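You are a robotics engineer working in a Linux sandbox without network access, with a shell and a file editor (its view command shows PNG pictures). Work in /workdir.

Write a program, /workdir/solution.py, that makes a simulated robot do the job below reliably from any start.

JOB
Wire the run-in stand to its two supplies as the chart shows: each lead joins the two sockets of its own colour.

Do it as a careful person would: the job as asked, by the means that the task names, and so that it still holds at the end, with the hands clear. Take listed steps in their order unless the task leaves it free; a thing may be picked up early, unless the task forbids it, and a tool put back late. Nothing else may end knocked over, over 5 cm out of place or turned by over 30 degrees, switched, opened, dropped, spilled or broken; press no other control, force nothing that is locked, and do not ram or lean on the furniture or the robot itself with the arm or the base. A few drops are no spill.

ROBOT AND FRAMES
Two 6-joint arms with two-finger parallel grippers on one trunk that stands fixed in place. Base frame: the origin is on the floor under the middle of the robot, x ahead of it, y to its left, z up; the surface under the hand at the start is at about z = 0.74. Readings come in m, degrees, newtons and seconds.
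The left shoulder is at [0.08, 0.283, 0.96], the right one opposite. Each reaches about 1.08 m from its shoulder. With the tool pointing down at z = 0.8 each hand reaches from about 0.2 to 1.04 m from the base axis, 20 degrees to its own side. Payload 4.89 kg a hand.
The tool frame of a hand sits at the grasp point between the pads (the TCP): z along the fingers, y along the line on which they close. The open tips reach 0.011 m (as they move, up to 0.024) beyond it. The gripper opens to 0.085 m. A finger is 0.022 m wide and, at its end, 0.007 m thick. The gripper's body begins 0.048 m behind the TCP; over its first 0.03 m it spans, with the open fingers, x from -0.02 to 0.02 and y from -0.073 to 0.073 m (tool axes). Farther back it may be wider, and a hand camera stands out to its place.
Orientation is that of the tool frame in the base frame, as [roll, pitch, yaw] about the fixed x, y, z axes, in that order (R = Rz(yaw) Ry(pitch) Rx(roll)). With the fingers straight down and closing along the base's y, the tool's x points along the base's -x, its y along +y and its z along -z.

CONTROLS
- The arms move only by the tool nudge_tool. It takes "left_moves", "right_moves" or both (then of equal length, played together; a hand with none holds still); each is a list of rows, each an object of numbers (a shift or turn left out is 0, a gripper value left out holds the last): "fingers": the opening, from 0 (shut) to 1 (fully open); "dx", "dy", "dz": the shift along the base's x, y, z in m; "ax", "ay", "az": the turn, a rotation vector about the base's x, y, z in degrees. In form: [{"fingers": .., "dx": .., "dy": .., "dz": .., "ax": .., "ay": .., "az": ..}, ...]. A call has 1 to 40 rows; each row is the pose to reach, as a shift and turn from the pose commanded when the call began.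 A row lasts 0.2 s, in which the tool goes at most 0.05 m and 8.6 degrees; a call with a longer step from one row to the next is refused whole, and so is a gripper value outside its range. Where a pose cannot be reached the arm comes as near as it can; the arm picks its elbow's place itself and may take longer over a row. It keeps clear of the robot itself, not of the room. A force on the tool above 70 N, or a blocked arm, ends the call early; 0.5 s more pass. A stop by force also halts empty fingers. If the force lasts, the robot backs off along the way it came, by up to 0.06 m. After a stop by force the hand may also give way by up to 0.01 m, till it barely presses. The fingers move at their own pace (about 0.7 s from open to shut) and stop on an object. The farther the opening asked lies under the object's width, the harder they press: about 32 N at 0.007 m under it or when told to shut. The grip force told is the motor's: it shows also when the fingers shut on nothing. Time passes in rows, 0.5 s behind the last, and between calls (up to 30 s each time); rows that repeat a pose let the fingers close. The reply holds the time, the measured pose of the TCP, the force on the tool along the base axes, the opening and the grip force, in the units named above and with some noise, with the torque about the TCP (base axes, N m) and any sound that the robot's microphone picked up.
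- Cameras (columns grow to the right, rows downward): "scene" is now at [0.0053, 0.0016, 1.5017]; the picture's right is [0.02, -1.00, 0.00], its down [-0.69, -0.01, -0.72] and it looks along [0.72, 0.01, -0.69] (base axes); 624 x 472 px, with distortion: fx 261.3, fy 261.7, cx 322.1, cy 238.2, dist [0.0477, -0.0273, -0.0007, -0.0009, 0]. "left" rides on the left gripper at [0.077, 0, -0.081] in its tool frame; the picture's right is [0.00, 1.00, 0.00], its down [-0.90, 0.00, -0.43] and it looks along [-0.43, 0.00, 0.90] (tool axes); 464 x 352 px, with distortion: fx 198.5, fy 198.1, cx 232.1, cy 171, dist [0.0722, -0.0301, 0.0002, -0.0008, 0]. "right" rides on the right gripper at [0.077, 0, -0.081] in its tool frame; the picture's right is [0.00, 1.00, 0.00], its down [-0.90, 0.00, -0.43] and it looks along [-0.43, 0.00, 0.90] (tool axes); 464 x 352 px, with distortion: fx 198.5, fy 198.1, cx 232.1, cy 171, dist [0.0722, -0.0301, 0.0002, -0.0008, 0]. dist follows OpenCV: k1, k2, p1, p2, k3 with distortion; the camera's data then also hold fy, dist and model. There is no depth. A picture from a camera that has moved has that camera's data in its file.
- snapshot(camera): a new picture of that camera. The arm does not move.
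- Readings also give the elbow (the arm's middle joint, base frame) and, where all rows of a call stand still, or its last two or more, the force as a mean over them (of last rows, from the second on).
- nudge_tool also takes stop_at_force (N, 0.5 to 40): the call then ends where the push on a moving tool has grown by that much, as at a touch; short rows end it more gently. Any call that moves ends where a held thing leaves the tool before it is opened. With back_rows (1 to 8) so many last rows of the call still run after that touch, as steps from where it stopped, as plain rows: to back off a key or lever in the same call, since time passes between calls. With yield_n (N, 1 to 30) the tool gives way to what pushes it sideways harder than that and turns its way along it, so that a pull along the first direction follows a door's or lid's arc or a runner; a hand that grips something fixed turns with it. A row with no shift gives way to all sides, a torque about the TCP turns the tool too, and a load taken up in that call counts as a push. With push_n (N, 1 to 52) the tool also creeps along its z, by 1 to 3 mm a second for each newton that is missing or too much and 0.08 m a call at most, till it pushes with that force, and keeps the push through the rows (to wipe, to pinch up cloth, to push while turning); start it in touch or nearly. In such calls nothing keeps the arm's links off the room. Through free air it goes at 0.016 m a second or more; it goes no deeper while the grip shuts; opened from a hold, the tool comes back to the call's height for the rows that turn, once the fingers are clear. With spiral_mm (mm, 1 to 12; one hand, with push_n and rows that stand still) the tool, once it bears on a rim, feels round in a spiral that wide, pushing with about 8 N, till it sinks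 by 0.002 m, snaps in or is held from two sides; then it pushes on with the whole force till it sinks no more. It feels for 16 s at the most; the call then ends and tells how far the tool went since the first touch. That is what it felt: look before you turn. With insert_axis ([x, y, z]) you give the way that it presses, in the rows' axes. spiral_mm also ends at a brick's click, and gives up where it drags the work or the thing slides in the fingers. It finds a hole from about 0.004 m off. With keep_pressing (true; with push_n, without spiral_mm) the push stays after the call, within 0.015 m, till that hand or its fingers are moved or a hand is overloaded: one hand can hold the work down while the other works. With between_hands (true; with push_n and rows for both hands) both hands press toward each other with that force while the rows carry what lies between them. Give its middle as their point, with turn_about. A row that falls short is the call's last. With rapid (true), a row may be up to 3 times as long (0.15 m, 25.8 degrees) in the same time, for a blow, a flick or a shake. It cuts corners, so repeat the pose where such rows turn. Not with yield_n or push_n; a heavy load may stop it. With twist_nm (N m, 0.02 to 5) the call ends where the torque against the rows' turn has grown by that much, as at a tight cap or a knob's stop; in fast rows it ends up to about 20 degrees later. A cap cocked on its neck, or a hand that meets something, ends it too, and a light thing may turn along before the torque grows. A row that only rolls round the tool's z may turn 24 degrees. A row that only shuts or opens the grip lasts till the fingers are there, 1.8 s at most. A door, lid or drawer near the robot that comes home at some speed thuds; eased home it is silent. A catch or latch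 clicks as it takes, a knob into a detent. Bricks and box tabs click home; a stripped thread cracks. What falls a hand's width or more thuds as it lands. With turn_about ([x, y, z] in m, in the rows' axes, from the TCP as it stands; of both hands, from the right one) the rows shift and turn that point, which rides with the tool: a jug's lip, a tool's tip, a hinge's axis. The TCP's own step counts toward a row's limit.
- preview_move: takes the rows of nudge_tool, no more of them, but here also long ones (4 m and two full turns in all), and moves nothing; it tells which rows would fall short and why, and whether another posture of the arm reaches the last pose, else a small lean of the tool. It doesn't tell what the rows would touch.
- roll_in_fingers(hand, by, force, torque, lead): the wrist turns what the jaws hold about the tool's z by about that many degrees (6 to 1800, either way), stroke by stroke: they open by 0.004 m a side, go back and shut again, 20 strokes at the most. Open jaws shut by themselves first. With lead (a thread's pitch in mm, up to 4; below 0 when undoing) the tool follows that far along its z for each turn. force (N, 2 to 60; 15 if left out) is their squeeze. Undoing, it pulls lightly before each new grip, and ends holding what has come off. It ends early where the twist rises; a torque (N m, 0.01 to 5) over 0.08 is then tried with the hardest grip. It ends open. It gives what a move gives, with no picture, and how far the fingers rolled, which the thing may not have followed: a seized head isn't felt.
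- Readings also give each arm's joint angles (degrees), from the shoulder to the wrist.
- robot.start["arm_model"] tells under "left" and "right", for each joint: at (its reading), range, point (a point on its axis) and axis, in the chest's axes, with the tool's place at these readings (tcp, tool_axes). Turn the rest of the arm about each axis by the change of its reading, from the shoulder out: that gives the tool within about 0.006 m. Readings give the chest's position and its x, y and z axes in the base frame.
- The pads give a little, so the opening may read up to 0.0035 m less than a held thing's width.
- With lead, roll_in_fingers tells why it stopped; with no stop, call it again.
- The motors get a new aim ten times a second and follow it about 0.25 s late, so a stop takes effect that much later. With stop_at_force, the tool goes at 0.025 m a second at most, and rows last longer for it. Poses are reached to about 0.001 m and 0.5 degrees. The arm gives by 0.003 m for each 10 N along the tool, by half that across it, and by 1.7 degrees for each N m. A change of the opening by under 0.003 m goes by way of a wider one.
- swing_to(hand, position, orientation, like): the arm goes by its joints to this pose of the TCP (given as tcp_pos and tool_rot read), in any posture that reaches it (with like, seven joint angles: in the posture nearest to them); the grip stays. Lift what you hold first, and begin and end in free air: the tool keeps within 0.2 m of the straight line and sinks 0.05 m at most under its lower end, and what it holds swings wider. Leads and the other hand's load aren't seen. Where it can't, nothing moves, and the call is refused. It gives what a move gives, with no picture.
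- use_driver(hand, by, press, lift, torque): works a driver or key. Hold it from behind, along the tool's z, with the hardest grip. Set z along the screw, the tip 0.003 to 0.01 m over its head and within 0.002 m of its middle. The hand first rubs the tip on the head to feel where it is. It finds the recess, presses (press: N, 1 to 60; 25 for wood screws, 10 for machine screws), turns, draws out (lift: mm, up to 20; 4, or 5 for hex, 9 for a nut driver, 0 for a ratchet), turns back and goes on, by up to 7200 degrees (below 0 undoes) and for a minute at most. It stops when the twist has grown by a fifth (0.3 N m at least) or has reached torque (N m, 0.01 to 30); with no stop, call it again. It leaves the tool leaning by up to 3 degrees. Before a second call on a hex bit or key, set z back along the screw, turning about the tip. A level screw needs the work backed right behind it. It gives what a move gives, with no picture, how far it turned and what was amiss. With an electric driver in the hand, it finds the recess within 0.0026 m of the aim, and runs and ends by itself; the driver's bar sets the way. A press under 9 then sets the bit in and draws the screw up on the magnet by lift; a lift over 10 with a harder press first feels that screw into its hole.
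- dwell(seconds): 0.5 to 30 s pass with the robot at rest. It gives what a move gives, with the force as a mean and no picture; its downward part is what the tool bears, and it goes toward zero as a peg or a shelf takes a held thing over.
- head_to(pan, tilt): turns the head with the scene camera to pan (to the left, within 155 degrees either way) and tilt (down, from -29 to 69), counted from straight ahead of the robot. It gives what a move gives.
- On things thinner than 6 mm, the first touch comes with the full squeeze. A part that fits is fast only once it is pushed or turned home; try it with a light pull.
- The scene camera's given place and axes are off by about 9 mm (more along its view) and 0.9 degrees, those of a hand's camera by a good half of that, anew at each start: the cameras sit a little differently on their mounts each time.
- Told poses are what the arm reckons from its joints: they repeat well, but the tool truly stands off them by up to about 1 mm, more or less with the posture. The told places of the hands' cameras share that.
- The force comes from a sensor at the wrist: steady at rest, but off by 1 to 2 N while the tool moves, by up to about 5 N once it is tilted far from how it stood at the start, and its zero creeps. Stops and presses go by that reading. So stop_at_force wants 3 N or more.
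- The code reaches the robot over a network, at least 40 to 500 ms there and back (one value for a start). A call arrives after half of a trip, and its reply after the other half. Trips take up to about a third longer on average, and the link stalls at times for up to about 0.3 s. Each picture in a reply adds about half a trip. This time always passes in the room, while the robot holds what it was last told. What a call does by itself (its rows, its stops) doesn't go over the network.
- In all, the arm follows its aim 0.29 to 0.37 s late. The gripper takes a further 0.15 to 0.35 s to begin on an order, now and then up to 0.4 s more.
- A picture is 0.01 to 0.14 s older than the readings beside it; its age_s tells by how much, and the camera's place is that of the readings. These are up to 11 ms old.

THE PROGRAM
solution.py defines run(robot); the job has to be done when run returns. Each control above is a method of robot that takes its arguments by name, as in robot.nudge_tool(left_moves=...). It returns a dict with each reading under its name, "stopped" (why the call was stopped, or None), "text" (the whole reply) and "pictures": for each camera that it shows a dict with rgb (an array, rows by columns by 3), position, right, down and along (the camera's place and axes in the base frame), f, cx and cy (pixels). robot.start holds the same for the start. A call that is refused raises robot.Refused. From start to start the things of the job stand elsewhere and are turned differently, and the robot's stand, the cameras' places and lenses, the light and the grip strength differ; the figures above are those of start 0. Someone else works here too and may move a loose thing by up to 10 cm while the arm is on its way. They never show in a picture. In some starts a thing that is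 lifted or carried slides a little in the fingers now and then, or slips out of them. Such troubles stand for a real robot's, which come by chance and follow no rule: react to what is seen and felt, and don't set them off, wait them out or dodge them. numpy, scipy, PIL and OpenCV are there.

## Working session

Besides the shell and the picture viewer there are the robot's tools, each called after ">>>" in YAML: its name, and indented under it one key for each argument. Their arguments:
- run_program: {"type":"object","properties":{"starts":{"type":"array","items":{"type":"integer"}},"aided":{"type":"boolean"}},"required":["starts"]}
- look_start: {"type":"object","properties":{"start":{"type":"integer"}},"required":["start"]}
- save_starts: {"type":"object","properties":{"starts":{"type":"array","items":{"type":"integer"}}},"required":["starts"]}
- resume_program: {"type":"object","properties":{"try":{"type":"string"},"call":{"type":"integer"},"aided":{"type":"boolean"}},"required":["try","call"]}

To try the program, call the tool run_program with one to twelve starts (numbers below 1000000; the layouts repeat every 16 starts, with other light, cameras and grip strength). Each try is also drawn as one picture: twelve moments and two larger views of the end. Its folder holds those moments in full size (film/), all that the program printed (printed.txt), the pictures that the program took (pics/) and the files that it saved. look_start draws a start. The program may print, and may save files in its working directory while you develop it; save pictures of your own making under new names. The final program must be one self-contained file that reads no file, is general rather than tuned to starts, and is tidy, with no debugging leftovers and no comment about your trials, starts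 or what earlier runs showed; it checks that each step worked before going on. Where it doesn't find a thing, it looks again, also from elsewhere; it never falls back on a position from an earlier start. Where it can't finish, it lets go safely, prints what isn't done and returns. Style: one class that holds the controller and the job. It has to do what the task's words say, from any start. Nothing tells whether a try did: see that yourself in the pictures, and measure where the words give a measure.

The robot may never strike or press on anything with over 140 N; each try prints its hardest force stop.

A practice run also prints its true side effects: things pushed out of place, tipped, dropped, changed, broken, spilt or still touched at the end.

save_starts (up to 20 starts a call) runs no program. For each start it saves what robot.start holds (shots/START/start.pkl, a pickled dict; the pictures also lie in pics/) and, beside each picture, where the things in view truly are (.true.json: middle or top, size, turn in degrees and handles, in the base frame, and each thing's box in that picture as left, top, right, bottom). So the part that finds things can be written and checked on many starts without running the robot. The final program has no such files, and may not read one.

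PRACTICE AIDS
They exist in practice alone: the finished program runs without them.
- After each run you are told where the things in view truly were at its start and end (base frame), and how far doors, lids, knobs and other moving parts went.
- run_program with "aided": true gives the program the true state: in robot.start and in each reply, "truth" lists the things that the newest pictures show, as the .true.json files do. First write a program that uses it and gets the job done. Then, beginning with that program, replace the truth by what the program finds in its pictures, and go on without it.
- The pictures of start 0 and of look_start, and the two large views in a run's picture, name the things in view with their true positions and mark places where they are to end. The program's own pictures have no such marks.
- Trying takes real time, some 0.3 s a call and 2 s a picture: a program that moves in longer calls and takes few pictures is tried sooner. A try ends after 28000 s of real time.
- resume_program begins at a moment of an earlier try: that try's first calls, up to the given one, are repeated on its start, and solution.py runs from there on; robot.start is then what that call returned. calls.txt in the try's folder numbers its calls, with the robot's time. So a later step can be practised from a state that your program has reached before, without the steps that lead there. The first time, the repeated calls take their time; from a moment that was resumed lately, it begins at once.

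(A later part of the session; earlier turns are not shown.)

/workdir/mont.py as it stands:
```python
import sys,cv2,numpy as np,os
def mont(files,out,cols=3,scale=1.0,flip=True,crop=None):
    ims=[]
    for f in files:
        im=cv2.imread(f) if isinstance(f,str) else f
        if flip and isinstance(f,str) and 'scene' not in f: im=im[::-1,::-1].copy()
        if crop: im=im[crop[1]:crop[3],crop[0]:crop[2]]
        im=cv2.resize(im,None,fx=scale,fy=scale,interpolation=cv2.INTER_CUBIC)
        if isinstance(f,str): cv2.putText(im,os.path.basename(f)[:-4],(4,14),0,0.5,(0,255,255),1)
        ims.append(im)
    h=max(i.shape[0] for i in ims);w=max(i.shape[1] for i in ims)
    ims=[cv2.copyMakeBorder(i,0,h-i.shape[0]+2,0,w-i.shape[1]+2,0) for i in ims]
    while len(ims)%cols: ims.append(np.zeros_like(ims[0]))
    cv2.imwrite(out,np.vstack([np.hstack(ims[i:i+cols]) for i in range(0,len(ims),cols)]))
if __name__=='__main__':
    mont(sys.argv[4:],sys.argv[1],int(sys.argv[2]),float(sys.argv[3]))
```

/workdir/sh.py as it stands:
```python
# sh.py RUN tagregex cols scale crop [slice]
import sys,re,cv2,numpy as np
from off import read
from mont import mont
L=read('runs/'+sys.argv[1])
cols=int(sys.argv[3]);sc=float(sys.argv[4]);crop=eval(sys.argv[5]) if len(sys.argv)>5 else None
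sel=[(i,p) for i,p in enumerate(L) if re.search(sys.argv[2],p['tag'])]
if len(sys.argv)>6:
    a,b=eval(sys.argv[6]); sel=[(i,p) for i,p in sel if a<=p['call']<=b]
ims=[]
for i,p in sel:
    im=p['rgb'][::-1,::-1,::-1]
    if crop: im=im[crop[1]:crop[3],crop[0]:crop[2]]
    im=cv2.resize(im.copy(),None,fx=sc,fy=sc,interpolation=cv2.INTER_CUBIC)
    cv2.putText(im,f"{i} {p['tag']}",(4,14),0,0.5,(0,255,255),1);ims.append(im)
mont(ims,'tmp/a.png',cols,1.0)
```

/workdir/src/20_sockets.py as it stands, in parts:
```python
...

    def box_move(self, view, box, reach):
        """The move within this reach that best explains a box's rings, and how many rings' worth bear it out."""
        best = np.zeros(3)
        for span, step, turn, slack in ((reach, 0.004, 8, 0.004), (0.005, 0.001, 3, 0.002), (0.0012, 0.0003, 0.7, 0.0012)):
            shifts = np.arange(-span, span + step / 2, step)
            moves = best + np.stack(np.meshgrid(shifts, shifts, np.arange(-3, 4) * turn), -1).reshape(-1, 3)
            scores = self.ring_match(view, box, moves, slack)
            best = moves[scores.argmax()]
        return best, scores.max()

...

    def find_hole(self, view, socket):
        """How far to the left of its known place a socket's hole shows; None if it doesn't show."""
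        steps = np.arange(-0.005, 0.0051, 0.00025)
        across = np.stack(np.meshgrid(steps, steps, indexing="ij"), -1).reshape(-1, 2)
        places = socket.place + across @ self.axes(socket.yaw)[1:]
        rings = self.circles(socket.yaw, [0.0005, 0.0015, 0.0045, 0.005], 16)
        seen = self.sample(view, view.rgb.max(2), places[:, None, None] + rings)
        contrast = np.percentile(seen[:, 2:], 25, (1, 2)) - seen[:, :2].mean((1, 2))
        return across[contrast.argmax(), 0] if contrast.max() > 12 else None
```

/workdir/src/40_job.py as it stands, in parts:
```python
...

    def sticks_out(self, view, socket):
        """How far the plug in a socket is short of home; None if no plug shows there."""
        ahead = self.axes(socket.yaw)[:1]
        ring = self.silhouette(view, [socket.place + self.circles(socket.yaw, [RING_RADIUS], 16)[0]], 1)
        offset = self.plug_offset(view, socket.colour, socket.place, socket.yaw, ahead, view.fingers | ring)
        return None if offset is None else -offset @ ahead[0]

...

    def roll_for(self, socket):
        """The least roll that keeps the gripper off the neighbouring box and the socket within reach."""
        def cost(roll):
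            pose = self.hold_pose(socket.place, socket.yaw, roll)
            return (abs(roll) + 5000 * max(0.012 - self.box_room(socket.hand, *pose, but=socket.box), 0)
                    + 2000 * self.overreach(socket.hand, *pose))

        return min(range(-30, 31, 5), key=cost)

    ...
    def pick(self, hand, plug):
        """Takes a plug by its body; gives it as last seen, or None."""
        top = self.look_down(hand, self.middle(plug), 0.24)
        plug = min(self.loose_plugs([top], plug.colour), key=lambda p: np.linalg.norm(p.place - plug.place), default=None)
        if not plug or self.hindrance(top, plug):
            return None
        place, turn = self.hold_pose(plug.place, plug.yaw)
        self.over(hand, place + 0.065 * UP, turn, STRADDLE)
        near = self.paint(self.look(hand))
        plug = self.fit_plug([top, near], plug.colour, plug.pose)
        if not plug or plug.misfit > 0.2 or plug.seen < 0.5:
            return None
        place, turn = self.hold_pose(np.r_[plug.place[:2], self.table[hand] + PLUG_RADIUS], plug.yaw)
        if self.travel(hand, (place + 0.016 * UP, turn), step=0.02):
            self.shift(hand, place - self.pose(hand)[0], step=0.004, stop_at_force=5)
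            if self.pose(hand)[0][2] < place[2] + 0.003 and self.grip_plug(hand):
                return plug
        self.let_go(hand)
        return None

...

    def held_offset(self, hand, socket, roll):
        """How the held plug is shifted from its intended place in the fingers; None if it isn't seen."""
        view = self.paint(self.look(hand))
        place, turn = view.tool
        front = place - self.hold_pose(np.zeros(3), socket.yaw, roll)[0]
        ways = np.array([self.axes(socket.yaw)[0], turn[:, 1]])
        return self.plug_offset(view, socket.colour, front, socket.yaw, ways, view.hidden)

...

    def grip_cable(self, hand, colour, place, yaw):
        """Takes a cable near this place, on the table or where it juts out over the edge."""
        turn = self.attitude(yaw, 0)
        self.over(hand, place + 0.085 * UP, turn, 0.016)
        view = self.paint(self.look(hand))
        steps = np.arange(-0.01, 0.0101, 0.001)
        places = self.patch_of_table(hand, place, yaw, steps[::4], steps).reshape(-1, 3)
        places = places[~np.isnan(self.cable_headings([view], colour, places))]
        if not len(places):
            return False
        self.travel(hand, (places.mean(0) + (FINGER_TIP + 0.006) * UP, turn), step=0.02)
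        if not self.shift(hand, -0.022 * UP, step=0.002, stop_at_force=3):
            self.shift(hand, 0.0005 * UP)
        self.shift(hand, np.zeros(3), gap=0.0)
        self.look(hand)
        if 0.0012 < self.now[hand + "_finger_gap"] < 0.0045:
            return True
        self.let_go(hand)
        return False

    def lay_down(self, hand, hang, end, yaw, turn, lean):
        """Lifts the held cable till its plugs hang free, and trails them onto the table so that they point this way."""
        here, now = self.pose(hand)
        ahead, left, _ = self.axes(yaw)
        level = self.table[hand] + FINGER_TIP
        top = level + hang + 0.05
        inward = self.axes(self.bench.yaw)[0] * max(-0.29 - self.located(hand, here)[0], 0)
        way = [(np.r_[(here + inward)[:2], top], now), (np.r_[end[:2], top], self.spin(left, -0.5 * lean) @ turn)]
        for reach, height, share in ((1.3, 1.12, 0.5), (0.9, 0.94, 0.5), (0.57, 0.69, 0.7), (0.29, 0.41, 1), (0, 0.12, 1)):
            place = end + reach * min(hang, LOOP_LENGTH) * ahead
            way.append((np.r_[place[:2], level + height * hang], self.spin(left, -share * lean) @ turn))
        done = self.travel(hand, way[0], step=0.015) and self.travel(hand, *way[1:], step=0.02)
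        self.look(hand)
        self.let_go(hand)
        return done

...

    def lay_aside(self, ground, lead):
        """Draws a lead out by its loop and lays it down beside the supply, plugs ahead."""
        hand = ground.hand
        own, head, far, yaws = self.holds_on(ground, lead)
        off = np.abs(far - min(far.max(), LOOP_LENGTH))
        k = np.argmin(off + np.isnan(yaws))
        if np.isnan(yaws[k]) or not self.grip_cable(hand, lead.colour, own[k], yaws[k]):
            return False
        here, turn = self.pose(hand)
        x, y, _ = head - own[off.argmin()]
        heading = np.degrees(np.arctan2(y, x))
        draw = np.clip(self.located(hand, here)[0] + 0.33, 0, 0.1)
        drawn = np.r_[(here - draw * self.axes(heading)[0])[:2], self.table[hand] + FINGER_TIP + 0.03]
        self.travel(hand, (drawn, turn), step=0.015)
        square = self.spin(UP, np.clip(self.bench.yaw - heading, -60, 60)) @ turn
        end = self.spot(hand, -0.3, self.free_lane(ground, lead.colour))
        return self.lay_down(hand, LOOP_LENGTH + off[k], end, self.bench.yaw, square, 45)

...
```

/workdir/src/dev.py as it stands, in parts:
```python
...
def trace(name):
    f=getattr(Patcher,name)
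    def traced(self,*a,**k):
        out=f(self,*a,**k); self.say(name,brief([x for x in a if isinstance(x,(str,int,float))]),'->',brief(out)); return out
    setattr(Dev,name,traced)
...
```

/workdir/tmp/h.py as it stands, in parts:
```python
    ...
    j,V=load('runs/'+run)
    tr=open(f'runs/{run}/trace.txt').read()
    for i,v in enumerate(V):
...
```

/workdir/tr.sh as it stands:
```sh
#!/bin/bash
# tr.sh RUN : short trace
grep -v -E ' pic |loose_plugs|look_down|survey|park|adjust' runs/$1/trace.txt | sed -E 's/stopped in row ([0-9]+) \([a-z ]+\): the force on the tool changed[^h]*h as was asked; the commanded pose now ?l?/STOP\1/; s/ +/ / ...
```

```bash
cd /workdir && cat > ev.py <<'EOF'
# ev.py RUN : events only
import sys,re
for run in sys.argv[1:]:
    print('==',run);n='';line=[]
    for l in open(f'runs/{run}/trace.txt'):
        l=l.strip();m=re.match(r'#(\d+) (\w+)',l)
        if m:
            n=m[1]
            x=re.search(r'gap (\S+) (.+)',l)
            if x:
                t=x[2]
                t=re.sub(r'stopped in row \d+ \(\w+ hand\): the force on the tool changed by as much as was asked.*','F',t)
                if t=='F' and m[2]=='grip_cable': continue
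                if t.startswith('heard: snap F'): continue
                line.append(f'{{#{n} {m[2]} {t[:70]}}}')
            continue
        m=re.match(r'(\w+) (\[.*?\]) -> (.*)',l)
        if not m: continue
        f,a,r=m.groups()
        if f=='rate':
            c=re.match(r'<colour=(\w+)',r)[1];ab=re.findall(r"'(\w+)'",re.search(r'above=(\S.*?) loose',r)[1])
            np_=re.search(r'plugs=\[(.*?)\] free=',r)[1].count('misfit');fr=re.search(r'free=(\d)',r)[1]
            mv='' if 'move=None' in r else '*'
            line.append(f"{c[:3]}{np_}/{fr}{mv}{'<'+','.join(x[:3] for x in ab) if ab else ''}")
        elif f=='hindrance':
            if r!='None': line.append('('+r+')')
        elif f=='pick':
            if r=='None': line.append(f'PICKFAIL#{n}')
            else: line.append('pick:'+re.search(r'colour=(\w+)',r)[1][:3]+re.search(r' yaw=(-?[\d.]+)',r)[1])
        elif f=='held_offset':
            line.append('off'+(str([round(float(x)*1000,1) for x in r.strip('[]').split()]).replace(' ','') if r!='None' else 'None'))
        elif f in('insert','carry','survey','grip_cable','lay_down') :
            if r!='True': line.append(f.upper()+'FAIL')
        elif f=='roll_for':
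            if r!='0': line.append('roll'+r)
        elif f=='find_hole':
            if r=='None' or abs(float(r))>0.0012: line.append('hole:'+r)
        elif f in('sticks_out','box_move'): pass
        else:
            line.append(f"{f}:{r[:40]}#{n}")
            if f in('plug_in','lay_aside','tow','reseat'): print(' ',*line);line=[]
    print(' ',*line)
EOF
python3 ev.py 012_start23 012_start18
```

```text
== 012_start23
  ora2/2* pur2/2* whi2/2* pick:ora24.91 off[0.6,0.8,0.0] {#52 push_home heard: snap} plug_in:True#54
  pick:ora-2.015 off[1.3,1.0,-0.0] {#67 push_home stopped in row 11 (right hand): the held thing left the tool; the comm} {#68 push_home stopped in row 3 (right hand): the held thing left the tool; the comma} INSERTFAIL plug_in:False#73
  (too near a box) ora1/0 (under a cable) pur2/1<ora (by a wired cable) whi2/1 tow:True#96
  ora1/1* pur2/2* (by a wired cable) whi2/1<ora pick:ora-29 {#114 carry stopped in row 19 (right hand): the held thing left the tool; the comm} CARRYFAIL plug_in:False#116
  ora1/1* (by a wired cable) pur2/1 (under a cable) whi2/1<ora pick:ora37.06 off[4.1,0.2,0.0] {#138 push_home F} {#139 push_home F} {#143 insert the right tool went since the first touch: [0.0063, -0.0001, 0.0057] s} {#144 push_home F} {#145 push_home F} INSERTFAIL plug_in:False#150
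  ora1/1* (by a wired cable) pur2/1 (beside a plug) whi2/1<ora pick:ora39.77 off[4.4,-0.3,-0.0] {#172 push_home F} {#173 push_home F} {#177 insert the right tool went since the first touch: [0.0053, -0.0008, 0.0059] s} {#178 push_home F} {#179 push_home F} INSERTFAIL plug_in:False#184
  ora1/1* (by a wired cable) pur2/1 (by a wired cable) (under a cable) whi2/0<ora pick:ora42.57 off[4.2,0.4,-0.0] {#206 push_home F} {#207 push_home F} {#211 insert the right tool went since the first touch: [0.0075, 0.0003, 0.0058] st} {#212 push_home F} {#213 push_home F} INSERTFAIL plug_in:False#218
  ora1/1* pur2/2* (by a wired cable) (beside a plug) whi2/0<ora pick:ora44.04 off[4.3,0.6,-0.0] {#240 push_home F} {#241 push_home F} {#245 insert the right tool went since the first touch: [0.005, 0.0005, 0.0053] sto} {#246 push_home F} {#247 push_home F} INSERTFAIL plug_in:False#252
  ora1/1* pur2/2* (by a wired cable) (under a cable) whi2/0<ora pick:ora45.26 off[4.3,0.2,-0.0] {#274 push_home F} {#275 push_home F} {#279 insert the right tool went since the first touch: [0.0069, 0.0003, 0.0048] st} {#280 push_home F} {#281 push_home F} INSERTFAIL plug_in:False#286
  ora1/1* pur2/2* (by a wired cable) (under a cable) whi2/0<ora pick:ora46.06 off[4.1,0.8,0.0] {#308 push_home F} {#309 push_home F} {#313 insert the right tool went since the first touch: [0.0079, 0.001, 0.0067] sto} {#314 push_home F} {#315 push_home F} INSERTFAIL plug_in:False#320
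  pur2/2* (by a wired cable) (under a cable) whi2/0<ora pick:pur-0.4302 roll-20 off[0.5,0.6,-0.2] hole:0.00125 plug_in:True#344
  pick:pur1.781 off[0.4,0.8,-0.0] hole:0.00125 {#356 push_home heard: snap} plug_in:True#358
  (by a wired cable) (under a cable) whi2/0<ora,pur free_lane:0.3851#376 lay_aside:True#383
  whi2/2* pick:whi-13.36 {#401 carry stopped in row 10 (right hand): the held thing left the tool; the comm} CARRYFAIL plug_in:False#403
  whi2/2* pick:whi-2.407 off[3.4,1.1,0.0] {#425 push_home stopped in row 13 (right hand): the held thing left the tool; the comm} INSERTFAIL plug_in:False#431
  (too near a box) whi2/1* pick:whi-15.67 off[-5.8,0.1,-0.0] hole:0.00125 {#453 push_home heard: snap} plug_in:True#455
  PICKFAIL#457 plug_in:False#457
  (beside a plug) whi1/0 {#475 lay_down heard: pop} tow:True#481
  (beside a plug) whi1/0 GRIP_CABLEFAIL tow:False#500
  (by a wired cable) whi1/0 GRIP_CABLEFAIL tow:False#519
  (by a wired cable) whi1/0 GRIP_CABLEFAIL tow:False#538
  whi1/1* pick:whi-92.34 {#556 carry stopped in row 12 (right hand): the held thing left the tool; the comm} CARRYFAIL plug_in:False#558
  blu2/2* gre2/2* red2/2<yel yel2/2<red pick:gre-4.966 off[-0.2,-0.2,-0.0] {#583 push_home heard: snap} plug_in:True#585
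  pick:gre-4.607 off[0.5,-0.6,-0.0] {#598 push_home heard: snap} plug_in:True#600
  blu2/2* red2/2<yel (by a wired cable) (by a wired cable) yel2/0<red pick:blu20.67 off[0.4,-0.3,-0.0] {#622 push_home heard: snap} plug_in:True#624
  pick:blu18.32 roll-15 off[-0.4,-0.8,0.2] {#636 push_home heard: snap} plug_in:True#638
  red2/2<yel (beside a plug) (beside a plug) yel2/0<gre,red,blu free_lane:0.428#656 lay_aside:True#663
  red2/2* (by a wired cable) (beside a plug) yel2/0<blu pick:red0.1537 off[0.1,-0.4,0.0] plug_in:True#687
  pick:red18.86 roll10 off[0.4,-0.6,-0.1] {#700 push_home heard: snap} plug_in:True#702
  (by a wired cable) (beside a plug) yel2/0<blu GRIP_CABLEFAIL lay_aside:False#714
  (by a wired cable) (beside a plug) yel2/0<blu GRIP_CABLEFAIL lay_aside:False#733
  (beside a plug) (beside a plug) yel2/0<gre,blu free_lane:0.428#751 lay_aside:True#758
  yel2/2* pick:yel10.26 off[1.9,-0.5,0.0] plug_in:True#782
  pick:yel6.203 off[1.1,-0.6,-0.0] plug_in:True#797
 
== 012_start18
  ora2/2* pur2/2* whi2/2* pick:ora33.25 roll15 off[0.6,0.6,0.2] plug_in:True#54
  pick:ora-11.68 off[0.8,0.8,0.0] plug_in:True#69
  (by a wired cable) pur2/1<ora (by a wired cable) whi2/1<ora free_lane:0.3933#87 {#94 let_go right hand out of reach, approached as far as the arm can: row 3 (row } lay_aside:True#94
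  {#95 over right hand out of reach, approached as far as the arm can: row 1 (row } {#97 over right hand out of reach, approached as far as the arm can: row 1 (row } {#99 over right hand out of reach, approached as far as the arm can: row 1 (row } {#101 over right hand out of reach, approached as far as the arm can: row 1 (row } {#103 over right hand out of reach, approached as far as the arm can: row 1 (row } pur0/0 (points away) whi2/1* {#105 over right hand out of reach, approached as far as the arm can: row 1 (row } {#107 over right hand out of reach, approached as far as the arm can: row 1 (row } pick:whi1.453 off[-6.4,1.9,0.0] {#116 push_home F} {#117 push_home F} {#120 insert F} {#121 insert the right tool went since the first touch: [0.0058, -0.0005, 0.0015] s} {#122 push_home F} INSERTFAIL {#126 put_back F} plug_in:False#128
  (by a wired cable) pur2/1<ora whi2/2* pick:whi-29.85 off[4.3,0.6,0.0] plug_in:True#152
  pick:whi-19.97 off[2.4,1.3,0.0] plug_in:True#167
  (by a wired cable) (by a wired cable) pur2/0<ora,whi free_lane:0.3937#185 {#192 let_go right hand out of reach, approached as far as the arm can: row 3 (row } lay_aside:True#192
  {#193 over right hand out of reach, approached as far as the arm can: row 1 (row } {#195 over right hand out of reach, approached as far as the arm can: row 1 (row } {#197 over right hand out of reach, approached as far as the arm can: row 1 (row } {#199 over right hand out of reach, approached as far as the arm can: row 1 (row } {#201 over right hand out of reach, approached as far as the arm can: row 1 (row } pur2/2* {#203 over right hand out of reach, approached as far as the arm can: row 1 (row } {#205 over right hand out of reach, approached as far as the arm can: row 1 (row } pick:pur-7.882 off[-0.5,1.1,-0.0] plug_in:True#216
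  pick:pur-14.12 off[1.1,1.0,0.0] plug_in:True#231
  blu2/2* gre2/2<red red2/2* yel2/2* pick:red-10.21 off[0.3,0.9,0.0] plug_in:True#258
  pick:red0.5315 off[-0.4,1.0,-0.0] plug_in:True#272
  blu2/2* (by a wired cable) (by a wired cable) gre2/0<red (by a wired cable) yel2/1<red pick:blu11.48 off[-0.2,1.4,0.0] plug_in:True#296
  pick:blu2.704 roll-15 off[-0.8,1.1,-0.3] plug_in:True#310
  (by a wired cable) (by a wired cable) gre2/0<red (under a cable) yel2/1<blu,red free_lane:0.4332#328 {#335 let_go left hand out of reach, approached as far as the arm can: row 3 (row 3} lay_aside:True#335
  {#336 over left hand out of reach, approached as far as the arm can: row 1 (row 1} {#338 over left hand out of reach, approached as far as the arm can: row 1 (row 1} {#340 over left hand out of reach, approached as far as the arm can: row 1 (row 1} {#342 over left hand out of reach, approached as far as the arm can: row 1 (row 1} {#344 over left hand out of reach, approached as far as the arm can: row 1 (row 1} gre2/2* yel0/0 {#346 over left hand out of reach, approached as far as the arm can: row 1 (row 1} {#348 over left hand out of reach, approached as far as the arm can: row 1 (row 1} pick:gre-28.56 off[1.3,1.4,0.0] plug_in:True#359
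  pick:gre35.63 off[-0.2,1.2,-0.0] plug_in:True#374
  (by a wired cable) yel2/1<gre,blu free_lane:0.4332#392 lay_aside:True#399
  {#400 over left hand out of reach, approached as far as the arm can: row 1 (row 1} {#402 over left hand out of reach, approached as far as the arm can: row 1 (row 1} {#404 over left hand out of reach, approached as far as the arm can: row 1 (row 1} {#406 over left hand out of reach, approached as far as the arm can: row 1 (row 1} {#408 over left hand out of reach, approached as far as the arm can: row 1 (row 1} (points away) yel1/0 {#410 over left hand out of reach, approached as far as the arm can: row 1 (row 1} free_lane:0.4332#417 {#424 let_go left hand out of reach, approached as far as the arm can: row 3 (row 3} lay_aside:True#424
  {#425 over left hand out of reach, approached as far as the arm can: row 1 (row 1} {#427 over left hand out of reach, approached as far as the arm can: row 1 (row 1} {#429 over left hand out of reach, approached as far as the arm can: row 1 (row 1} {#431 over left hand out of reach, approached as far as the arm can: row 1 (row 1} {#433 over left hand out of reach, approached as far as the arm can: row 1 (row 1} (points away) yel1/0 {#435 over left hand out of reach, approached as far as the arm can: row 1 (row 1} free_lane:0.4332#442 {#449 let_go left hand out of reach, approached as far as the arm can: row 3 (row 3} lay_aside:True#449
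  {#450 over left hand out of reach, approached as far as the arm can: row 1 (row 1} {#452 over left hand out of reach, approached as far as the arm can: row 1 (row 1} {#454 over left hand out of reach, approached as far as the arm can: row 1 (row 1} {#456 over left hand out of reach, approached as far as the arm can: row 1 (row 1} {#458 over left hand out of reach, approached as far as the arm can: row 1 (row 1} (points away) yel1/0 {#460 over left hand out of reach, approached as far as the arm can: row 1 (row 1} free_lane:0.4332#467 {#474 let_go left hand out of reach, approached as far as the arm can: row 3 (row 3} lay_aside:True#474
  {#475 over left hand out of reach, approached as far as the arm can: row 1 (row 1} {#477 over left hand out of reach, approached as far as the arm can: row 1 (row 1} {#479 over left hand out of reach, approached as far as the arm can: row 1 (row 1} {#481 over left hand out of reach, approached as far as the arm can: row 1 (row 1} {#483 over left hand out of reach, approached as far as the arm can: row 1 (row 1} yel0/0 {#485 over left hand out of reach, approached as far as the arm can: row 1 (row 1} free_lane:0.4332#492 {#499 let_go left hand out of reach, approached as far as the arm can: row 3 (row 3} lay_aside:True#499
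  {#500 over left hand out of reach, approached as far as the arm can: row 1 (row 1} {#502 over left hand out of reach, approached as far as the arm can: row 1 (row 1} {#504 over left hand out of reach, approached as far as the arm can: row 1 (row 1} {#506 over left hand out of reach, approached as far as the arm can: row 1 (row 1} {#508 over left hand out of reach, approached as far as the arm can: row 1 (row 1} yel0/0 {#510 over left hand out of reach, approached as far as the arm can: row 1 (row 1} free_lane:0.4332#517 {#524 let_go left hand out of reach, approached as far as the arm can: row 3 (row 3} lay_aside:True#524
  {#525 over left hand out of reach, approached as far as the arm can: row 1 (row 1} {#527 over left hand out of reach, approached as far as the arm can: row 1 (row 1} {#529 over left hand out of reach, approached as far as the arm can: row 1 (row 1} {#531 over left hand out of reach, approached as far as the arm can: row 1 (row 1} {#533 over left hand out of reach, approached as far as the arm can: row 1 (row 1} yel0/0 {#535 over left hand out of reach, approached as far as the arm can: row 1 (row 1} free_lane:0.4332#542 {#549 let_go left hand out of reach, approached as far as the arm can: row 3 (row 3} lay_aside:True#549
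  {#550 over left hand out of reach, approached as far as the arm can: row 1 (row 1} {#552 over left hand out of reach, approached as far as the arm can: row 1 (row 1} {#554 over left hand out of reach, approached as far as the arm can: row 1 (row 1} {#556 over left hand out of reach, approached as far as the arm can: row 1 (row 1} {#558 over left hand out of reach, approached as far as the arm can: row 1 (row 1} yel1/1* {#560 over left hand out of reach, approached as far as the arm can: row 1 (row 1} {#562 over left hand out of reach, approached as far as the arm can: row 1 (row 1} pick:yel-8.623 off[2.7,1.6,0.0] plug_in:True#573
  yel1/1* pick:yel76.78 off[-0.6,1.1,0.0] plug_in:True#598
 
```

```bash
cd /workdir && python3 ev.py 012_start19 012_start21 012_start26 012_start29 012_start30 012_start41 | cut -c1-330
```

```text
== 012_start19
  ora2/2* pur2/2<yel whi2/2* pick:whi-10.44 off[3.1,-1.1,0.0] plug_in:True#56
  pick:whi-13.3 off[4.0,-0.6,-0.0] plug_in:True#70
  (by a wired cable) ora2/1<whi pur2/2<whi,yel free_lane:0.3889#88 lay_aside:True#95
  ora2/2* pur2/2<whi,yel pick:ora-11.54 roll15 off[0.3,-0.9,-0.2] plug_in:True#119
  (too near a box) PICKFAIL#121 plug_in:False#121
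  ora1/1* pur2/2<whi,yel (points away) PICKFAIL#133 plug_in:False#133
  ora1/1 pur2/2<whi,yel tow:True#155
  ora1/1* pur2/2<whi,yel pick:ora-61.37 off[-0.3,-1.1,-0.0] plug_in:True#180
  (by a wired cable) (by a wired cable) pur2/0<whi,ora,yel blu2/2<yel gre2/2* red2/2* yel2/2<blu pick:gre6.855 off[-0.0,0.2,-0.0] plug_in:True#215
  pick:gre6.64 off[1.0,0.3,0.0] plug_in:True#230
  blu2/2<gre,yel (points away) red2/1 (by a wired cable) (by a wired cable) yel2/0<blu free_lane:0.4265#248 lay_aside:True#255
  blu2/2<gre,yel red2/2* (by a wired cable) (by a wired cable) yel2/0<blu pick:red2.149 off[-1.4,-0.0,-0.0] plug_in:True#279
  pick:red25.07 off[0.2,0.2,-0.0] plug_in:True#294
  (under a cable) blu2/1<gre,yel (by a wired cable) (by a wired cable) yel2/0<blu free_lane:0.4265#312 lay_aside:True#319
  blu2/2<gre yel2/2* pick:yel0.7328 off[0.2,0.5,-0.0] plug_in:True#343
  pick:yel12.65 off[0.8,0.7,-0.0] plug_in:True#358
  (under a cable) blu2/1<gre,yel free_lane:0.4265#376 lay_aside:True#383
  blu2/2* pick:blu-6.627 roll-20 off[-0.8,-0.2,0.0] plug_in:True#407
  pick:blu57.74 off[0.1,0.2,0.0] plug_in:True#422
  (by a wired cable) (under a cable) pur2/0<whi,ora free_lane:0.3885#443 lay_aside:True#450
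  (beside a plug) pur2/1* pick:pur10.01 off[0.9,-0.7,-0.0] plug_in:True#474
  pick:pur-46.07 roll-5 off[-0.2,-0.8,0.1] plug_in:True#488
 
== 012_start21
  {#10 survey left hand out of reach, approached as far as the arm can: row 6 (row 6} ora2/2* pur2/2* whi2/2<pur pick:ora-32.43 roll15 off[1.0,0.6,0.2] plug_in:True#54
  pick:ora-32.59 off[1.6,1.1,0.0] plug_in:True#69
  (beside a plug) pur2/1 whi2/2<pur free_lane:0.3933#87 lay_aside:True#94
  pur2/2* whi2/2* pick:pur-5.018 off[0.5,0.7,0.0] plug_in:True#118
  pick:pur-13.06 off[1.7,0.6,-0.0] plug_in:True#133
  (by a wired cable) (by a wired cable) whi2/0<pur free_lane:0.3941#151 lay_aside:True#158
  whi2/2* pick:whi-5.318 off[2.2,0.1,-0.0] plug_in:True#182
  pick:whi-17.61 off[1.7,0.9,0.0] plug_in:True#197
  blu2/2* gre2/2* red2/2* yel2/2* pick:gre-1.6 off[0.1,0.0,-0.0] plug_in:True#224
  pick:gre-2.051 roll-20 off[1.0,0.5,-0.2] plug_in:True#239
  (by a wired cable) blu2/1 red2/2* yel2/2* pick:red14.35 roll10 off[0.8,0.0,0.0] plug_in:True#263
  pick:red28.57 off[-0.0,-0.3,0.0] plug_in:True#277
  (by a wired cable) blu2/1 (under a cable) (by a wired cable) yel2/0 free_lane:0.4244#295 lay_aside:True#302
  (by a wired cable) blu2/1 (beside a plug) yel2/1* pick:yel61.49 off[0.2,0.2,-0.0] plug_in:True#327
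  pick:yel76.59 off[1.6,0.5,0.0] plug_in:True#341
  (by a wired cable) blu2/1 free_lane:0.4244#359 lay_aside:True#366
  blu2/2* pick:blu-0.2364 off[0.1,0.4,0.0] plug_in:True#390
  pick:blu40.39 roll-10 off[0.1,0.8,-0.1] plug_in:True#405
 
== 012_start26
  ora2/2* pur2/2* whi2/2<blu pick:ora1.632 off[-0.9,0.7,0.0] plug_in:True#54
  pick:ora2.233 off[-0.7,0.8,-0.0] plug_in:True#68
  (by a wired cable) (under a cable) pur2/0<ora (by a wired cable) whi2/1<blu,ora free_lane:0.3972#86 lay_aside:True#94
  pur2/2* (by a wired cable) whi2/1<blu,ora pick:pur16.35 off[0.1,1.0,-0.0] hole:-0.00125 plug_in:True#118
  pick:pur-25.59 roll-10 off[0.2,0.9,-0.2] hole:-0.0015 plug_in:True#133
  (by a wired cable) whi2/1<blu,pur,ora blu2/2<whi gre2/2* red2/2<gre yel2/2* pick:gre4.465 off[0.5,1.4,0.0] plug_in:True#168
  pick:gre5.446 off[1.5,1.0,-0.0] plug_in:True#183
  blu2/2<whi red2/2<gre yel2/2* pick:yel8.911 off[0.9,1.0,-0.0] plug_in:True#207
  pick:yel11.32 off[-0.1,1.1,0.0] plug_in:True#221
  blu2/2<whi (by a wired cable) red2/1<yel,gre free_lane:0.4341#239 {#246 let_go left hand out of reach, approached as far as the arm can: row 3 (row 3} lay_aside:True#246
  {#247 over left hand out of reach, approached as far as the arm can: row 1 (row 1} {#249 over left hand out of reach, approached as far as the arm can: row 1 (row 1} {#251 over left hand out of reach, approached as far as the arm can: row 1 (row 1} {#253 over left hand out of reach, approached as far as the arm can: row 1 (row
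  pick:red20.54 roll10 off[0.7,0.8,0.1] plug_in:True#285
  blu2/2<whi (by a wired cable) (under a cable) whi2/0<blu,pur,ora free_lane:0.3972#314 lay_aside:True#321
  whi2/2* pick:whi2.342 off[0.1,1.1,0.0] plug_in:True#345
  pick:whi-35.36 off[0.5,0.9,0.0] plug_in:True#360
  blu2/2* pick:blu29.37 off[1.6,0.9,-0.0] plug_in:True#387
  pick:blu-48.03 off[1.8,1.4,0.0] plug_in:True#401
 
== 012_start29
  ora2/2<whi pur2/2<yel whi2/2<ora free_lane:0.3888#48 lay_aside:True#55
  ora2/2* pur2/2<yel whi2/2* pick:ora-9.585 roll10 off[0.2,-0.0,-0.0] plug_in:True#79
  pick:ora-38.67 off[0.2,0.1,0.0] plug_in:True#94
  (by a wired cable) (by a wired cable) pur2/0<yel (beside a plug) whi2/1<ora free_lane:0.3888#112 lay_aside:True#119
  (by a wired cable) (by a wired cable) pur2/0<yel whi2/2* pick:whi-0.8484 off[2.6,0.3,-0.0] plug_in:True#143
  pick:whi-10.44 off[3.0,-0.2,0.0] plug_in:True#158
  (by a wired cable) (by a wired cable) pur2/0<yel blu2/2<pur,yel gre2/2<red red2/2<gre yel2/2<blu free_lane:0.4298#187 lay_aside:True#194
  blu2/2<pur,yel gre2/2* red2/2* yel2/2<blu pick:gre3.76 off[1.5,0.5,0.0] plug_in:True#218
  pick:gre39.12 off[1.4,0.5,0.0] plug_in:True#233
  (by a wired cable) (by a wired cable) blu2/0<gre,pur,yel red2/2* (by a wired cable) (by a wired cable) yel2/0<blu pick:red-45.37 off[1.0,0.7,0.0] plug_in:True#257
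  pick:red-35.05 roll15 off[1.6,0.3,0.1] plug_in:True#271
  (by a wired cable) (by a wired cable) blu2/0<gre,pur,yel (by a wired cable) (by a wired cable) yel2/0<blu free_lane:0.4298#289 lay_aside:True#297
  (by a wired cable) blu2/1<pur (beside a plug) (beside a plug) yel2/0 free_lane:0.4298#315 lay_aside:True#322
  (by a wired cable) blu2/1<pur yel2/2* pick:yel0.05903 off[1.4,0.3,-0.0] plug_in:True#346
  pick:yel11.59 off[1.3,0.3,0.0] plug_in:True#361
  (by a wired cable) blu2/1<pur pur2/2<blu free_lane:0.3885#390 lay_aside:True#398
  pur2/2* pick:pur-17.02 off[0.7,0.0,-0.0] hole:0.00125 plug_in:True#422
  pick:pur-2.912 roll-5 off[0.2,-0.3,0.0] plug_in:True#437
  (beside a plug) blu2/1 free_lane:0.4298#458 lay_aside:True#465
  blu2/2* pick:blu-12.96 roll-15 off[1.9,0.3,-0.1] plug_in:True#489
  pick:blu57.77 off[0.4,0.6,0.0] plug_in:True#504
 
== 012_start30
  ora2/2* pur2/2* whi2/2* pick:ora8.369 roll20 off[0.4,0.8,0.3] plug_in:True#54
  pick:ora-11.15 off[0.1,1.4,-0.0] {#66 push_home heard: snap} plug_in:True#68
  (by a wired cable) pur2/1<ora (beside a plug) whi2/1 free_lane:0.3841#86 lay_aside:True#93
  (by a wired cable) pur2/1<ora whi2/2* pick:whi-7.722 off[4.5,1.1,-0.0] plug_in:True#117
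  pick:whi-22.47 off[4.5,1.6,-0.0] {#130 push_home heard: snap} plug_in:True#132
  (by a wired cable) (by a wired cable) pur2/0<whi,ora free_lane:0.3841#150 lay_aside:True#157
  pur2/2* pick:pur-14.73 off[0.7,1.4,0.0] {#179 push_home heard: snap} plug_in:True#181
  pick:pur-8.159 off[-0.0,1.0,-0.0] hole:0.00125 plug_in:True#196
  blu2/2* gre2/2* red2/2<yel yel2/2<red pick:gre-12.11 {#217 carry heard: thud stopped in row 15 (left hand): the held thing left the too} CARRYFAIL plug_in:False#219
  blu2/2* gre2/2* red2/2<yel yel2/2<red pick:gre-17.92 off[-0.0,0.6,-0.0] {#241 push_home heard: snap} plug_in:True#243
  pick:gre-7.804 {#251 carry stopped in row 15 (left hand): the held thing left the tool; the comma} CARRYFAIL plug_in:False#253
  blu2/2* gre1/1* (by a wired cable) red2/1<yel,gre yel2/2<red,gre pick:gre-42.09 off[2.1,0.3,-0.0] {#275 push_home heard: snap} plug_in:True#277
  (by a wired cable) blu2/1<gre (by a wired cable) (by a wired cable) red2/0<yel,gre yel2/2<red,gre free_lane:0.4267#295 lay_aside:True#302
  blu2/2* (by a wired cable) (by a wired cable) red2/0<yel,gre yel2/2<red,gre pick:blu-4.592 roll-25 off[0.7,1.0,-0.4] plug_in:True#326
  pick:blu50.57 off[0.4,0.6,-0.0] {#339 push_home heard: snap} plug_in:True#341
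  (by a wired cable) red2/1<yel (by a wired cable) yel2/1<blu,red,gre free_lane:0.4267#359 lay_aside:True#366
  red2/2* (by a wired cable) yel2/1<blu,gre pick:red-9.642 off[0.4,0.6,-0.0] {#388 push_home heard: snap} plug_in:True#390
  pick:red47.2 off[0.7,0.5,-0.0] {#403 push_home heard: snap} plug_in:True#405
  (by a wired cable) (by a wired cable) yel2/0<blu,gre free_lane:0.4267#423 lay_aside:True#430
  yel2/2* pick:yel11.08 off[0.9,0.9,0.0] {#452 push_home heard: snap} plug_in:True#454
  pick:yel1.767 off[0.3,0.4,0.0] {#467 push_home heard: snap} plug_in:True#469
 
== 012_start41
  ora2/2<whi pur2/2* whi2/2<ora pick:pur20.73 roll-10 off[0.6,-0.4,0.1] plug_in:True#56
  pick:pur15.92 off[1.9,-0.4,0.0] plug_in:True#70
  ora2/2<whi (by a wired cable) (under a cable) whi2/0<pur,ora GRIP_CABLEFAIL lay_aside:False#89
  ora2/2<whi (by a wired cable) (under a cable) whi2/0<pur,ora free_lane:0.3823#107 lay_aside:True#114
  ora2/2* (by a wired cable) (under a cable) whi2/0<pur pick:ora17.54 off[0.9,-0.3,-0.0] plug_in:True#138
  pick:ora-35.87 off[1.5,-0.4,0.0] plug_in:True#153
  (under a cable) (under a cable) whi2/0<pur free_lane:0.3815#171 lay_aside:True#178
  whi2/2* pick:whi-2.82 off[3.2,-0.4,0.0] plug_in:True#202
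  pick:whi-18.15 roll10 off[3.4,-0.1,-0.0] plug_in:True#217
  blu2/2* gre2/2<red red2/2* yel2/2<blu pick:red7.953 roll10 off[0.3,0.0,0.0] plug_in:True#244
  pick:red6.373 off[0.5,0.5,0.0] plug_in:True#258
  blu2/2* (by a wired cable) gre2/1 yel2/2<blu pick:blu2.175 off[0.7,0.3,-0.0] plug_in:True#282
  pick:blu11.21 roll-10 off[-0.9,0.2,-0.1] plug_in:True#296
  (by a wired cable) gre2/1 (by a wired cable) (by a wired cable) yel2/0<blu free_lane:0.431#314 lay_aside:True#321
  (beside a plug) gre2/1* (by a wired cable) (by a wired cable) yel2/0<blu pick:gre4.616 off[0.9,0.2,-0.0] plug_in:True#345
  pick:gre27.88 off[0.4,0.1,-0.0] plug_in:True#360
  (by a wired cable) (by a wired cable) yel2/0<blu,gre free_lane:0.431#378 lay_aside:True#385
  yel2/2* pick:yel-3.805 off[0.6,0.6,-0.0] plug_in:True#409
  pick:yel-6.122 off[0.9,0.7,0.0] plug_in:True#424
 
```

```bash
cd /workdir && ./tr.sh 012_start23 260 | sed -n '1,75p'
```

```text
 #1 over r 3.1 [0.5003, -0.4501, 1.0999] [179.9, 0.1, 179.9] F [ 0.3 -1.4 -0.2] gap 0.0853
 #16 over l 24.9 [0.499, 0.4496, 1.1003] [-180.0, 0.0, -179.7] F [-0.6 0. 0. ] gap 0.0853
 #31 over r 46.3 [0.8491, -0.1009, 0.931] [-180.0, 14.9, 180.0] F [ 0.2 -0.9 -0. ] gap 0.0212
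box_move [0.12] -> [[ 0.0003 0.0003 -0.7 ] 0.7884]
box_move [0.12] -> [[0.0003 0.0003 0. ] 1.232]
 #33 over r 50.5 [0.7801, -0.0498, 0.9489] [179.8, -8.0, -180.0] F [-0. -0.5 -0.4] gap 0.0212
 #35 over r 53.3 [0.5891, -0.0507, 0.9492] [-179.8, -8.0, -180.0] F [ 0.1 -0. -0.5] gap 0.0212
 #37 over r 56.5 [0.5894, -0.3304, 0.9491] [179.8, -8.0, -179.9] F [ 0.4 -0.7 -0.3] gap 0.0212
 #39 over r 59.4 [0.7798, -0.3302, 0.949] [-179.9, -8.0, -180.0] F [ 0.6 -0.3 0.2] gap 0.0212
hindrance [] -> None
hindrance [] -> None
rate [orange] -> <orange plugs=[<orange [ 0.7539 -0.2442 0.746 ] yaw=24.27 misfit=0.01843 seen=1> <orange [ 0.7737 -0.2878 0.746 ] yaw=24.53 misfit=0.01903 seen=0.9853>] free=2 above=set() loose=set() move=[0.127 <orange [ 0.7539 -0.2442 0.746 ] yaw=24.27 misf
hindrance [] -> None
hindrance [] -> None
rate [purple] -> <purple plugs=[<purple [ 0.7123 -0.0202 0.746 ] yaw=9.157 misfit=0.01084 seen=1> <purple [ 0.7195 -0.0704 0.746 ] yaw=0.4955 misfit=0.01302 seen=1>] free=2 above=set() loose=set() move=[0.1399 <purple [ 0.7195 -0.0704 0.746 ] yaw=0.4955 misfit
hindrance [] -> None
hindrance [] -> None
rate [white] -> <white plugs=[<white [ 0.7143 -0.1564 0.746 ] yaw=-10.1 misfit=0.03262 seen=1> <white [ 0.7236 -0.1091 0.746 ] yaw=-10.59 misfit=0.03699 seen=1>] free=2 above=set() loose=set() move=[0.1128 <white [ 0.7143 -0.1564 0.746 ] yaw=-10.1 misfit=0.032
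 #41 over r 63.4 [0.8083, -0.2493, 0.8889] [-179.7, -8.0, 180.0] F [ 0.8 0.2 -0.7] gap 0.0212
hindrance [] -> None
 #43 over r 66.4 [0.7355, -0.2532, 0.8355] [179.7, 10.2, -155.3] F [ 0.1 -0.6 -0.2] gap 0.0212
 #45 pick r 68.4 [0.7352, -0.2522, 0.7855] [-179.9, 10.0, -154.7] F [ 0.2 -0.7 -0.3] gap 0.0212
 #46 pick r 70.4 [0.7362, -0.2533, 0.7704] [-179.9, 10.0, -154.7] F [ 0.2 -1. -0.6] gap 0.0212
 #47 grip_plug r 72.2 [0.7362, -0.2533, 0.7704] [-179.9, 10.0, -154.7] F [ 0.1 -0.9 -0.6] gap 0.0119
pick [right] -> <orange [ 0.7538 -0.2443 0.7467] yaw=24.91 misfit=0.04355 seen=1>
roll_for [] -> 0
 #48 carry r 75.7 [0.7538, -0.1398, 0.8337] [180.0, 9.8, 178.4] F [ 0.2 -0.7 -0.4] gap 0.0119
carry [right 0] -> True
held_offset [right 0] -> [0.0006 0.0008 0. ]
 #50 insert r 77.9 [0.781, -0.1413, 0.806] [180.0, 10.1, 178.4] F [ 0. -0.9 -0.2] gap 0.0119
find_hole [] -> 0.0005
 #52 push_home r 82.1 [0.8019, -0.141, 0.806] [-180.0, 8.8, 178.5] F [-19.2 -1.3 1.7] gap 0.0119 heard: snap
insert [right 0] -> True
 #53 let_go r 84.2 [0.8019, -0.141, 0.806] [-180.0, 8.8, 178.5] F [-0.5 -1.1 0.3] gap 0.0209
 #54 let_go r 86.0 [0.8023, -0.1421, 0.8411] [-180.0, 9.8, 178.5] F [-0.1 -0.4 -0.8] gap 0.0209
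plug_in [right] -> True
 #55 over r 88.5 [0.8282, -0.2922, 0.8894] [179.8, -7.9, -179.7] F [-0.2 -0.6 0. ] gap 0.0209
hindrance [] -> None
 #57 over r 91.7 [0.7558, -0.2911, 0.8348] [-179.7, 10.1, 178.0] F [ 0.3 -0.8 -0.8] gap 0.0209
 #59 pick r 93.8 [0.7562, -0.2903, 0.7861] [179.7, 10.1, 177.9] F [ 0.1 -1.1 -0.2] gap 0.0209
 #60 pick r 95.9 [0.7554, -0.2902, 0.7705] [179.7, 10.1, 177.9] F [-0.2 -0.7 0.2] gap 0.0209
 #61 grip_plug r 97.9 [0.7554, -0.2902, 0.7705] [179.7, 10.1, 177.9] F [-0.5 -0.3 0.4] gap 0.0119
pick [right] -> <orange [ 0.7757 -0.2912 0.7468] yaw=-2.015 misfit=0.03745 seen=1>
roll_for [] -> 0
 #62 carry r 103.0 [0.7735, -0.0354, 0.8336] [-179.9, 9.9, 179.9] F [ 0.1 -0.5 -0.5] gap 0.0119
 #63 carry r 104.4 [0.7898, -0.0344, 0.8341] [-179.9, 9.9, 179.9] F [-0.1 -0.8 -0.6] gap 0.0119
carry [right 0] -> True
held_offset [right 0] -> [ 0.0013 0.001 -0. ]
 #65 insert r 106.6 [0.8146, -0.0346, 0.8057] [179.6, 10.2, -179.7] F [ 0.1 -0.6 0.1] gap 0.0119
find_hole [] -> 0.00075
 #67 push_home r 109.6 [0.8323, -0.0351, 0.8079] [-180.0, 10.0, 180.0] F [ 0.1 -0.6 0.4] gap 0.0 stopped in row 11 (right hand): the held thing left the tool; the commanded pose is now the measured one
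 #68 push_home r 110.8 [0.8343, -0.0352, 0.8084] [-180.0, 10.0, 180.0] F [-0.7 -0.7 0.1] gap 0.0 stopped in row 3 (right hand): the held thing left the tool; the commanded pose is now the measured one
 #69 insert r 112.7 [0.8151, -0.0348, 0.8059] [-180.0, 10.0, 180.0] F [-0.3 -0.5 0.3] gap 0.0
 #71 insert r 114.9 [0.7994, -0.0355, 0.8057] [-180.0, 10.0, 180.0] F [ 0.4 -0.4 -0.2] gap 0.0
insert [right 0] -> False
 #72 let_go r 116.6 [0.7995, -0.0355, 0.8057] [-180.0, 10.0, 180.0] F [ 0.3 -0.3 -0. ] gap 0.0209
 #73 let_go r 118.4 [0.7931, -0.0357, 0.8407] [-180.0, 10.0, 180.0] F [-0.1 -0.7 -0.2] gap 0.0209
plug_in [right] -> False
 #74 over r 120.7 [0.8499, -0.1006, 0.9315] [-179.8, 15.1, -179.9] F [-0. -1.1 -0.1] gap 0.0209
box_move [0.12] -> [[ 0.0007 0.0003 -0.7 ] 0.7465]
box_move [0.12] -> [[0.0006 0.0003 0. ] 1.185]
sticks_out [] -> 0.0008979
 #76 over r 125.1 [0.7799, -0.0504, 0.9491] [-180.0, -8.0, 180.0] F [-0.1 -0. 0.1] gap 0.0209
 #78 over r 127.9 [0.5894, -0.0502, 0.9485] [-180.0, -8.0, 180.0] F [ 0.1 -0.5 -0.4] gap 0.0209
 #80 over r 131.3 [0.5889, -0.3309, 0.9493] [-180.0, -8.0, 180.0] F [ 0.6 -0.8 0. ] gap 0.0209
 #82 over r 134.1 [0.78, -0.3298, 0.949] [-180.0, -8.0, 180.0] F [ 0.5 -0.4 0.2] gap 0.0209
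hindrance [] -> too near a box
rate [orange] -> <orange plugs=[<orange [0.8528 0.0024 0.746 ] yaw=11.27 misfit=0.07139 seen=0.8976>] free=0 above=set() loose=set() move=None cost=101>
hindrance [] -> None
hindrance [] -> under a cable
rate [purple] -> <purple plugs=[<purple [ 0.7122 -0.0206 0.746 ] yaw=8.84 misfit=0.01021 seen=1> <purple [ 0.7198 -0.0708 0.746 ] yaw=0.5834 misfit=0.007088 seen=0.599>] free=1 above={'orange'} loose=set() move=None cost=201>
hindrance [] -> None
hindrance [] -> by a wired cable
rate [white] -> <white plugs=[<white [ 0.7146 -0.1568 0.746 ] yaw=-10.26 misfit=0.02752 seen=1> <white [ 0.7236 -0.1066 0.746 ] yaw=-7.858 misfit=0.05114 seen=1>] free=1 above=set() loose=set() move=None cost=201>
 #84 over r 141.7 [0.7906, -0.0324, 0.8268] [179.7, -0.2, -170.2] F [ 0.3 -0.2 -0.2] gap 0.0159
```

```bash
cd /workdir && ./tr.sh 012_start23 230 | sed -n '76,170p' | grep -v -E "over r|hindrance|rate"; python3 sh.py 012_start23 'held_offset|insert|pick' 4 0.9 None "(56,180)"
```

```text
 #86 grip_cable r 143.8 [0.792, -0.0349, 0.7718] [-179.7, 0.2, -170.2] F [ 0.2 -0.3 -0.7] gap 0.0159
 #87 grip_cable r 145.6 [0.7921, -0.035, 0.7646] [-179.7, 0.1, -170.2] F [ 0.2 -0.9 0.4] gap 0.0159 STOP6
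 #88 grip_cable r 146.9 [0.7921, -0.035, 0.7646] [-179.7, 0.2, -170.2] F [ 0.1 -1. 0.2] gap 0.0159
 #89 grip_cable r 148.7 [0.7921, -0.035, 0.7647] [-179.7, 0.2, -170.2] F [ 0.6 -1.3 -0.1] gap 0.002
grip_cable [right orange 10] -> True
 #91 lay_down r 151.8 [0.7919, -0.0351, 0.89] [-179.7, 0.1, -170.2] F [ 0. -0.8 -0.5] gap 0.0017
 #92 lay_down r 157.0 [0.7266, -0.2828, 0.8425] [179.8, -0.2, 150.3] F [ 0.3 -0.5 -0.3] gap 0.0017
 #93 lay_down r 159.5 [0.6549, -0.242, 0.7731] [-179.7, 0.1, 149.8] F [ 0.3 -0.2 -0.4] gap 0.0017
 #95 let_go r 161.7 [0.6551, -0.2415, 0.7731] [-179.7, 0.1, 149.8] F [-0.3 -0.5 0.3] gap 0.0209
 #96 let_go r 163.4 [0.6542, -0.2415, 0.808] [-179.7, 0.1, 149.8] F [ 0.1 -0.5 -0.3] gap 0.0209
lay_down [right 0.0756 -30.01 0] -> True
tow [] -> True
box_move [0.12] -> [[ 0.0007 0.0006 -0.7 ] 0.7525]
box_move [0.12] -> [[0.0006 0.0006 0. ] 1.188]
sticks_out [] -> 0.0008274
 #111 pick r 189.9 [0.6774, -0.2627, 0.7868] [179.9, 9.8, 151.4] F [ 0.5 -0.8 0.2] gap 0.0209
 #112 pick r 192.1 [0.6764, -0.2629, 0.7699] [179.9, 9.8, 151.4] F [ 0.5 -0.8 0.4] gap 0.0209
 #113 grip_plug r 193.8 [0.6763, -0.2628, 0.7699] [179.9, 9.8, 150.9] F [ 0.7 -0.7 0.3] gap 0.0119
pick [right] -> <orange [ 0.6943 -0.2725 0.7473] yaw=-29 misfit=0.0315 seen=1>
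roll_for [] -> 0
 #114 carry r 198.2 [0.7441, -0.0377, 0.8339] [-179.9, 10.0, 179.7] F [ 0. -0.6 -0.5] gap 0.0 stopped in row 19 (right hand): the held thing left the tool; the commanded pose is now the measured one
carry [right 0] -> False
 #115 let_go r 199.9 [0.7432, -0.0375, 0.8338] [-179.8, 10.0, 179.7] F [ 0.4 -0.5 -0.2] gap 0.0209
 #116 let_go r 201.7 [0.737, -0.0371, 0.8687] [-179.8, 10.0, 179.7] F [ 0.2 -0.8 -0.3] gap 0.0209
plug_in [right] -> False
box_move [0.12] -> [[ 0.0007 0.0006 -0.7 ] 0.7444]
box_move [0.12] -> [[0.0006 0.0003 0. ] 1.195]
sticks_out [] -> 0.0006352
 #131 pick r 228.3 [0.756, -0.0636, 0.7858] [-179.8, 10.0, -143.1] F [ 0.1 -0.5 -0.3] gap 0.0209
 #132 pick r 230.2 [0.7551, -0.0626, 0.7699] [-179.8, 10.0, -143.1] F [-0. -0.2 -0.2] gap 0.0209
 #133 grip_plug r 232.2 [0.7552, -0.0626, 0.7699] [-179.8, 10.0, -143.0] F [0.6 0. 0.1] gap 0.0119
pick [right] -> <orange [ 0.7717 -0.0509 0.7454] yaw=37.06 misfit=0.04028 seen=1>
roll_for [] -> 0
 #134 carry r 236.2 [0.7897, -0.0348, 0.8341] [179.9, 10.0, 179.9] F [-0.2 -0.6 -0.5] gap 0.0119
carry [right 0] -> True
held_offset [right 0] -> [0.0041 0.0002 0. ]
 #136 insert r 238.4 [0.8129, -0.0343, 0.8055] [179.9, 10.0, 179.9] F [-0.3 -0.5 -0.3] gap 0.0119
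find_hole [] -> 0.001
 #138 push_home r 242.0 [0.8299, -0.0343, 0.8082] [-179.9, 9.7, 179.9] F [ 0.5 -2. 3.1] gap 0.0119 STOP14
 #139 push_home r 243.8 [0.8311, -0.0341, 0.8076] [-179.8, 9.8, -179.9] F [-2.2 -2. 2. ] gap 0.0119 STOP6
 #140 insert r 245.8 [0.8128, -0.0353, 0.8049] [179.7, 10.3, -180.0] F [ 0.4 -1. 0. ] gap 0.0119
 #142 insert r 248.3 [0.8242, -0.0349, 0.8042] [179.7, 10.3, -180.0] F [-0.2 -0.6 -0.5] gap 0.0119
 #143 insert r 255.1 [0.8335, -0.0346, 0.8099] [179.6, 3.4, -179.7] F [-9.7 -0.4 1.3] gap 0.0119 the right tool went since the first touch: [0.0063, -0.0001, 0.0057] stopped in row 3 (right hand): it sank and bears again, or is he
 #144 push_home r 256.7 [0.8327, -0.0346, 0.8089] [179.9, 5.9, -179.9] F [-0.8 -1.5 2. ] gap 0.0119 STOP5
 #145 push_home r 258.4 [0.8326, -0.0344, 0.8085] [-179.7, 6.6, -179.9] F [-0.5 -1.3 -0.4] gap 0.0119 STOP5
 #146 insert r 260.9 [0.8001, -0.0348, 0.8055] [180.0, 9.7, -179.9] F [-0.4 -0.5 -0.6] gap 0.0119
insert [right 0] -> False
 #147 put_back r 264.5 [0.7553, -0.0626, 0.7814] [-179.9, 9.8, -142.9] F [ 0.2 -0.4 -0.5] gap 0.0119
 #148 put_back r 266.2 [0.7556, -0.0627, 0.7695] [-179.9, 9.9, -142.8] F [ 0. -0.3 0.1] gap 0.0119
 #149 let_go r 268.0 [0.7556, -0.0626, 0.7695] [-179.9, 9.9, -142.8] F [ 0. -0.5 0.3] gap 0.0209
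 #150 let_go r 269.7 [0.7507, -0.0665, 0.8042] [-179.9, 9.9, -142.9] F [-0.4 -0.5 -0.2] gap 0.0212
plug_in [right] -> False
box_move [0.12] -> [[ 0.0007 0.0003 -0.7 ] 0.7544]
box_move [0.12] -> [[0.0003 0. 0. ] 1.172]
sticks_out [] -> 0.001146
```

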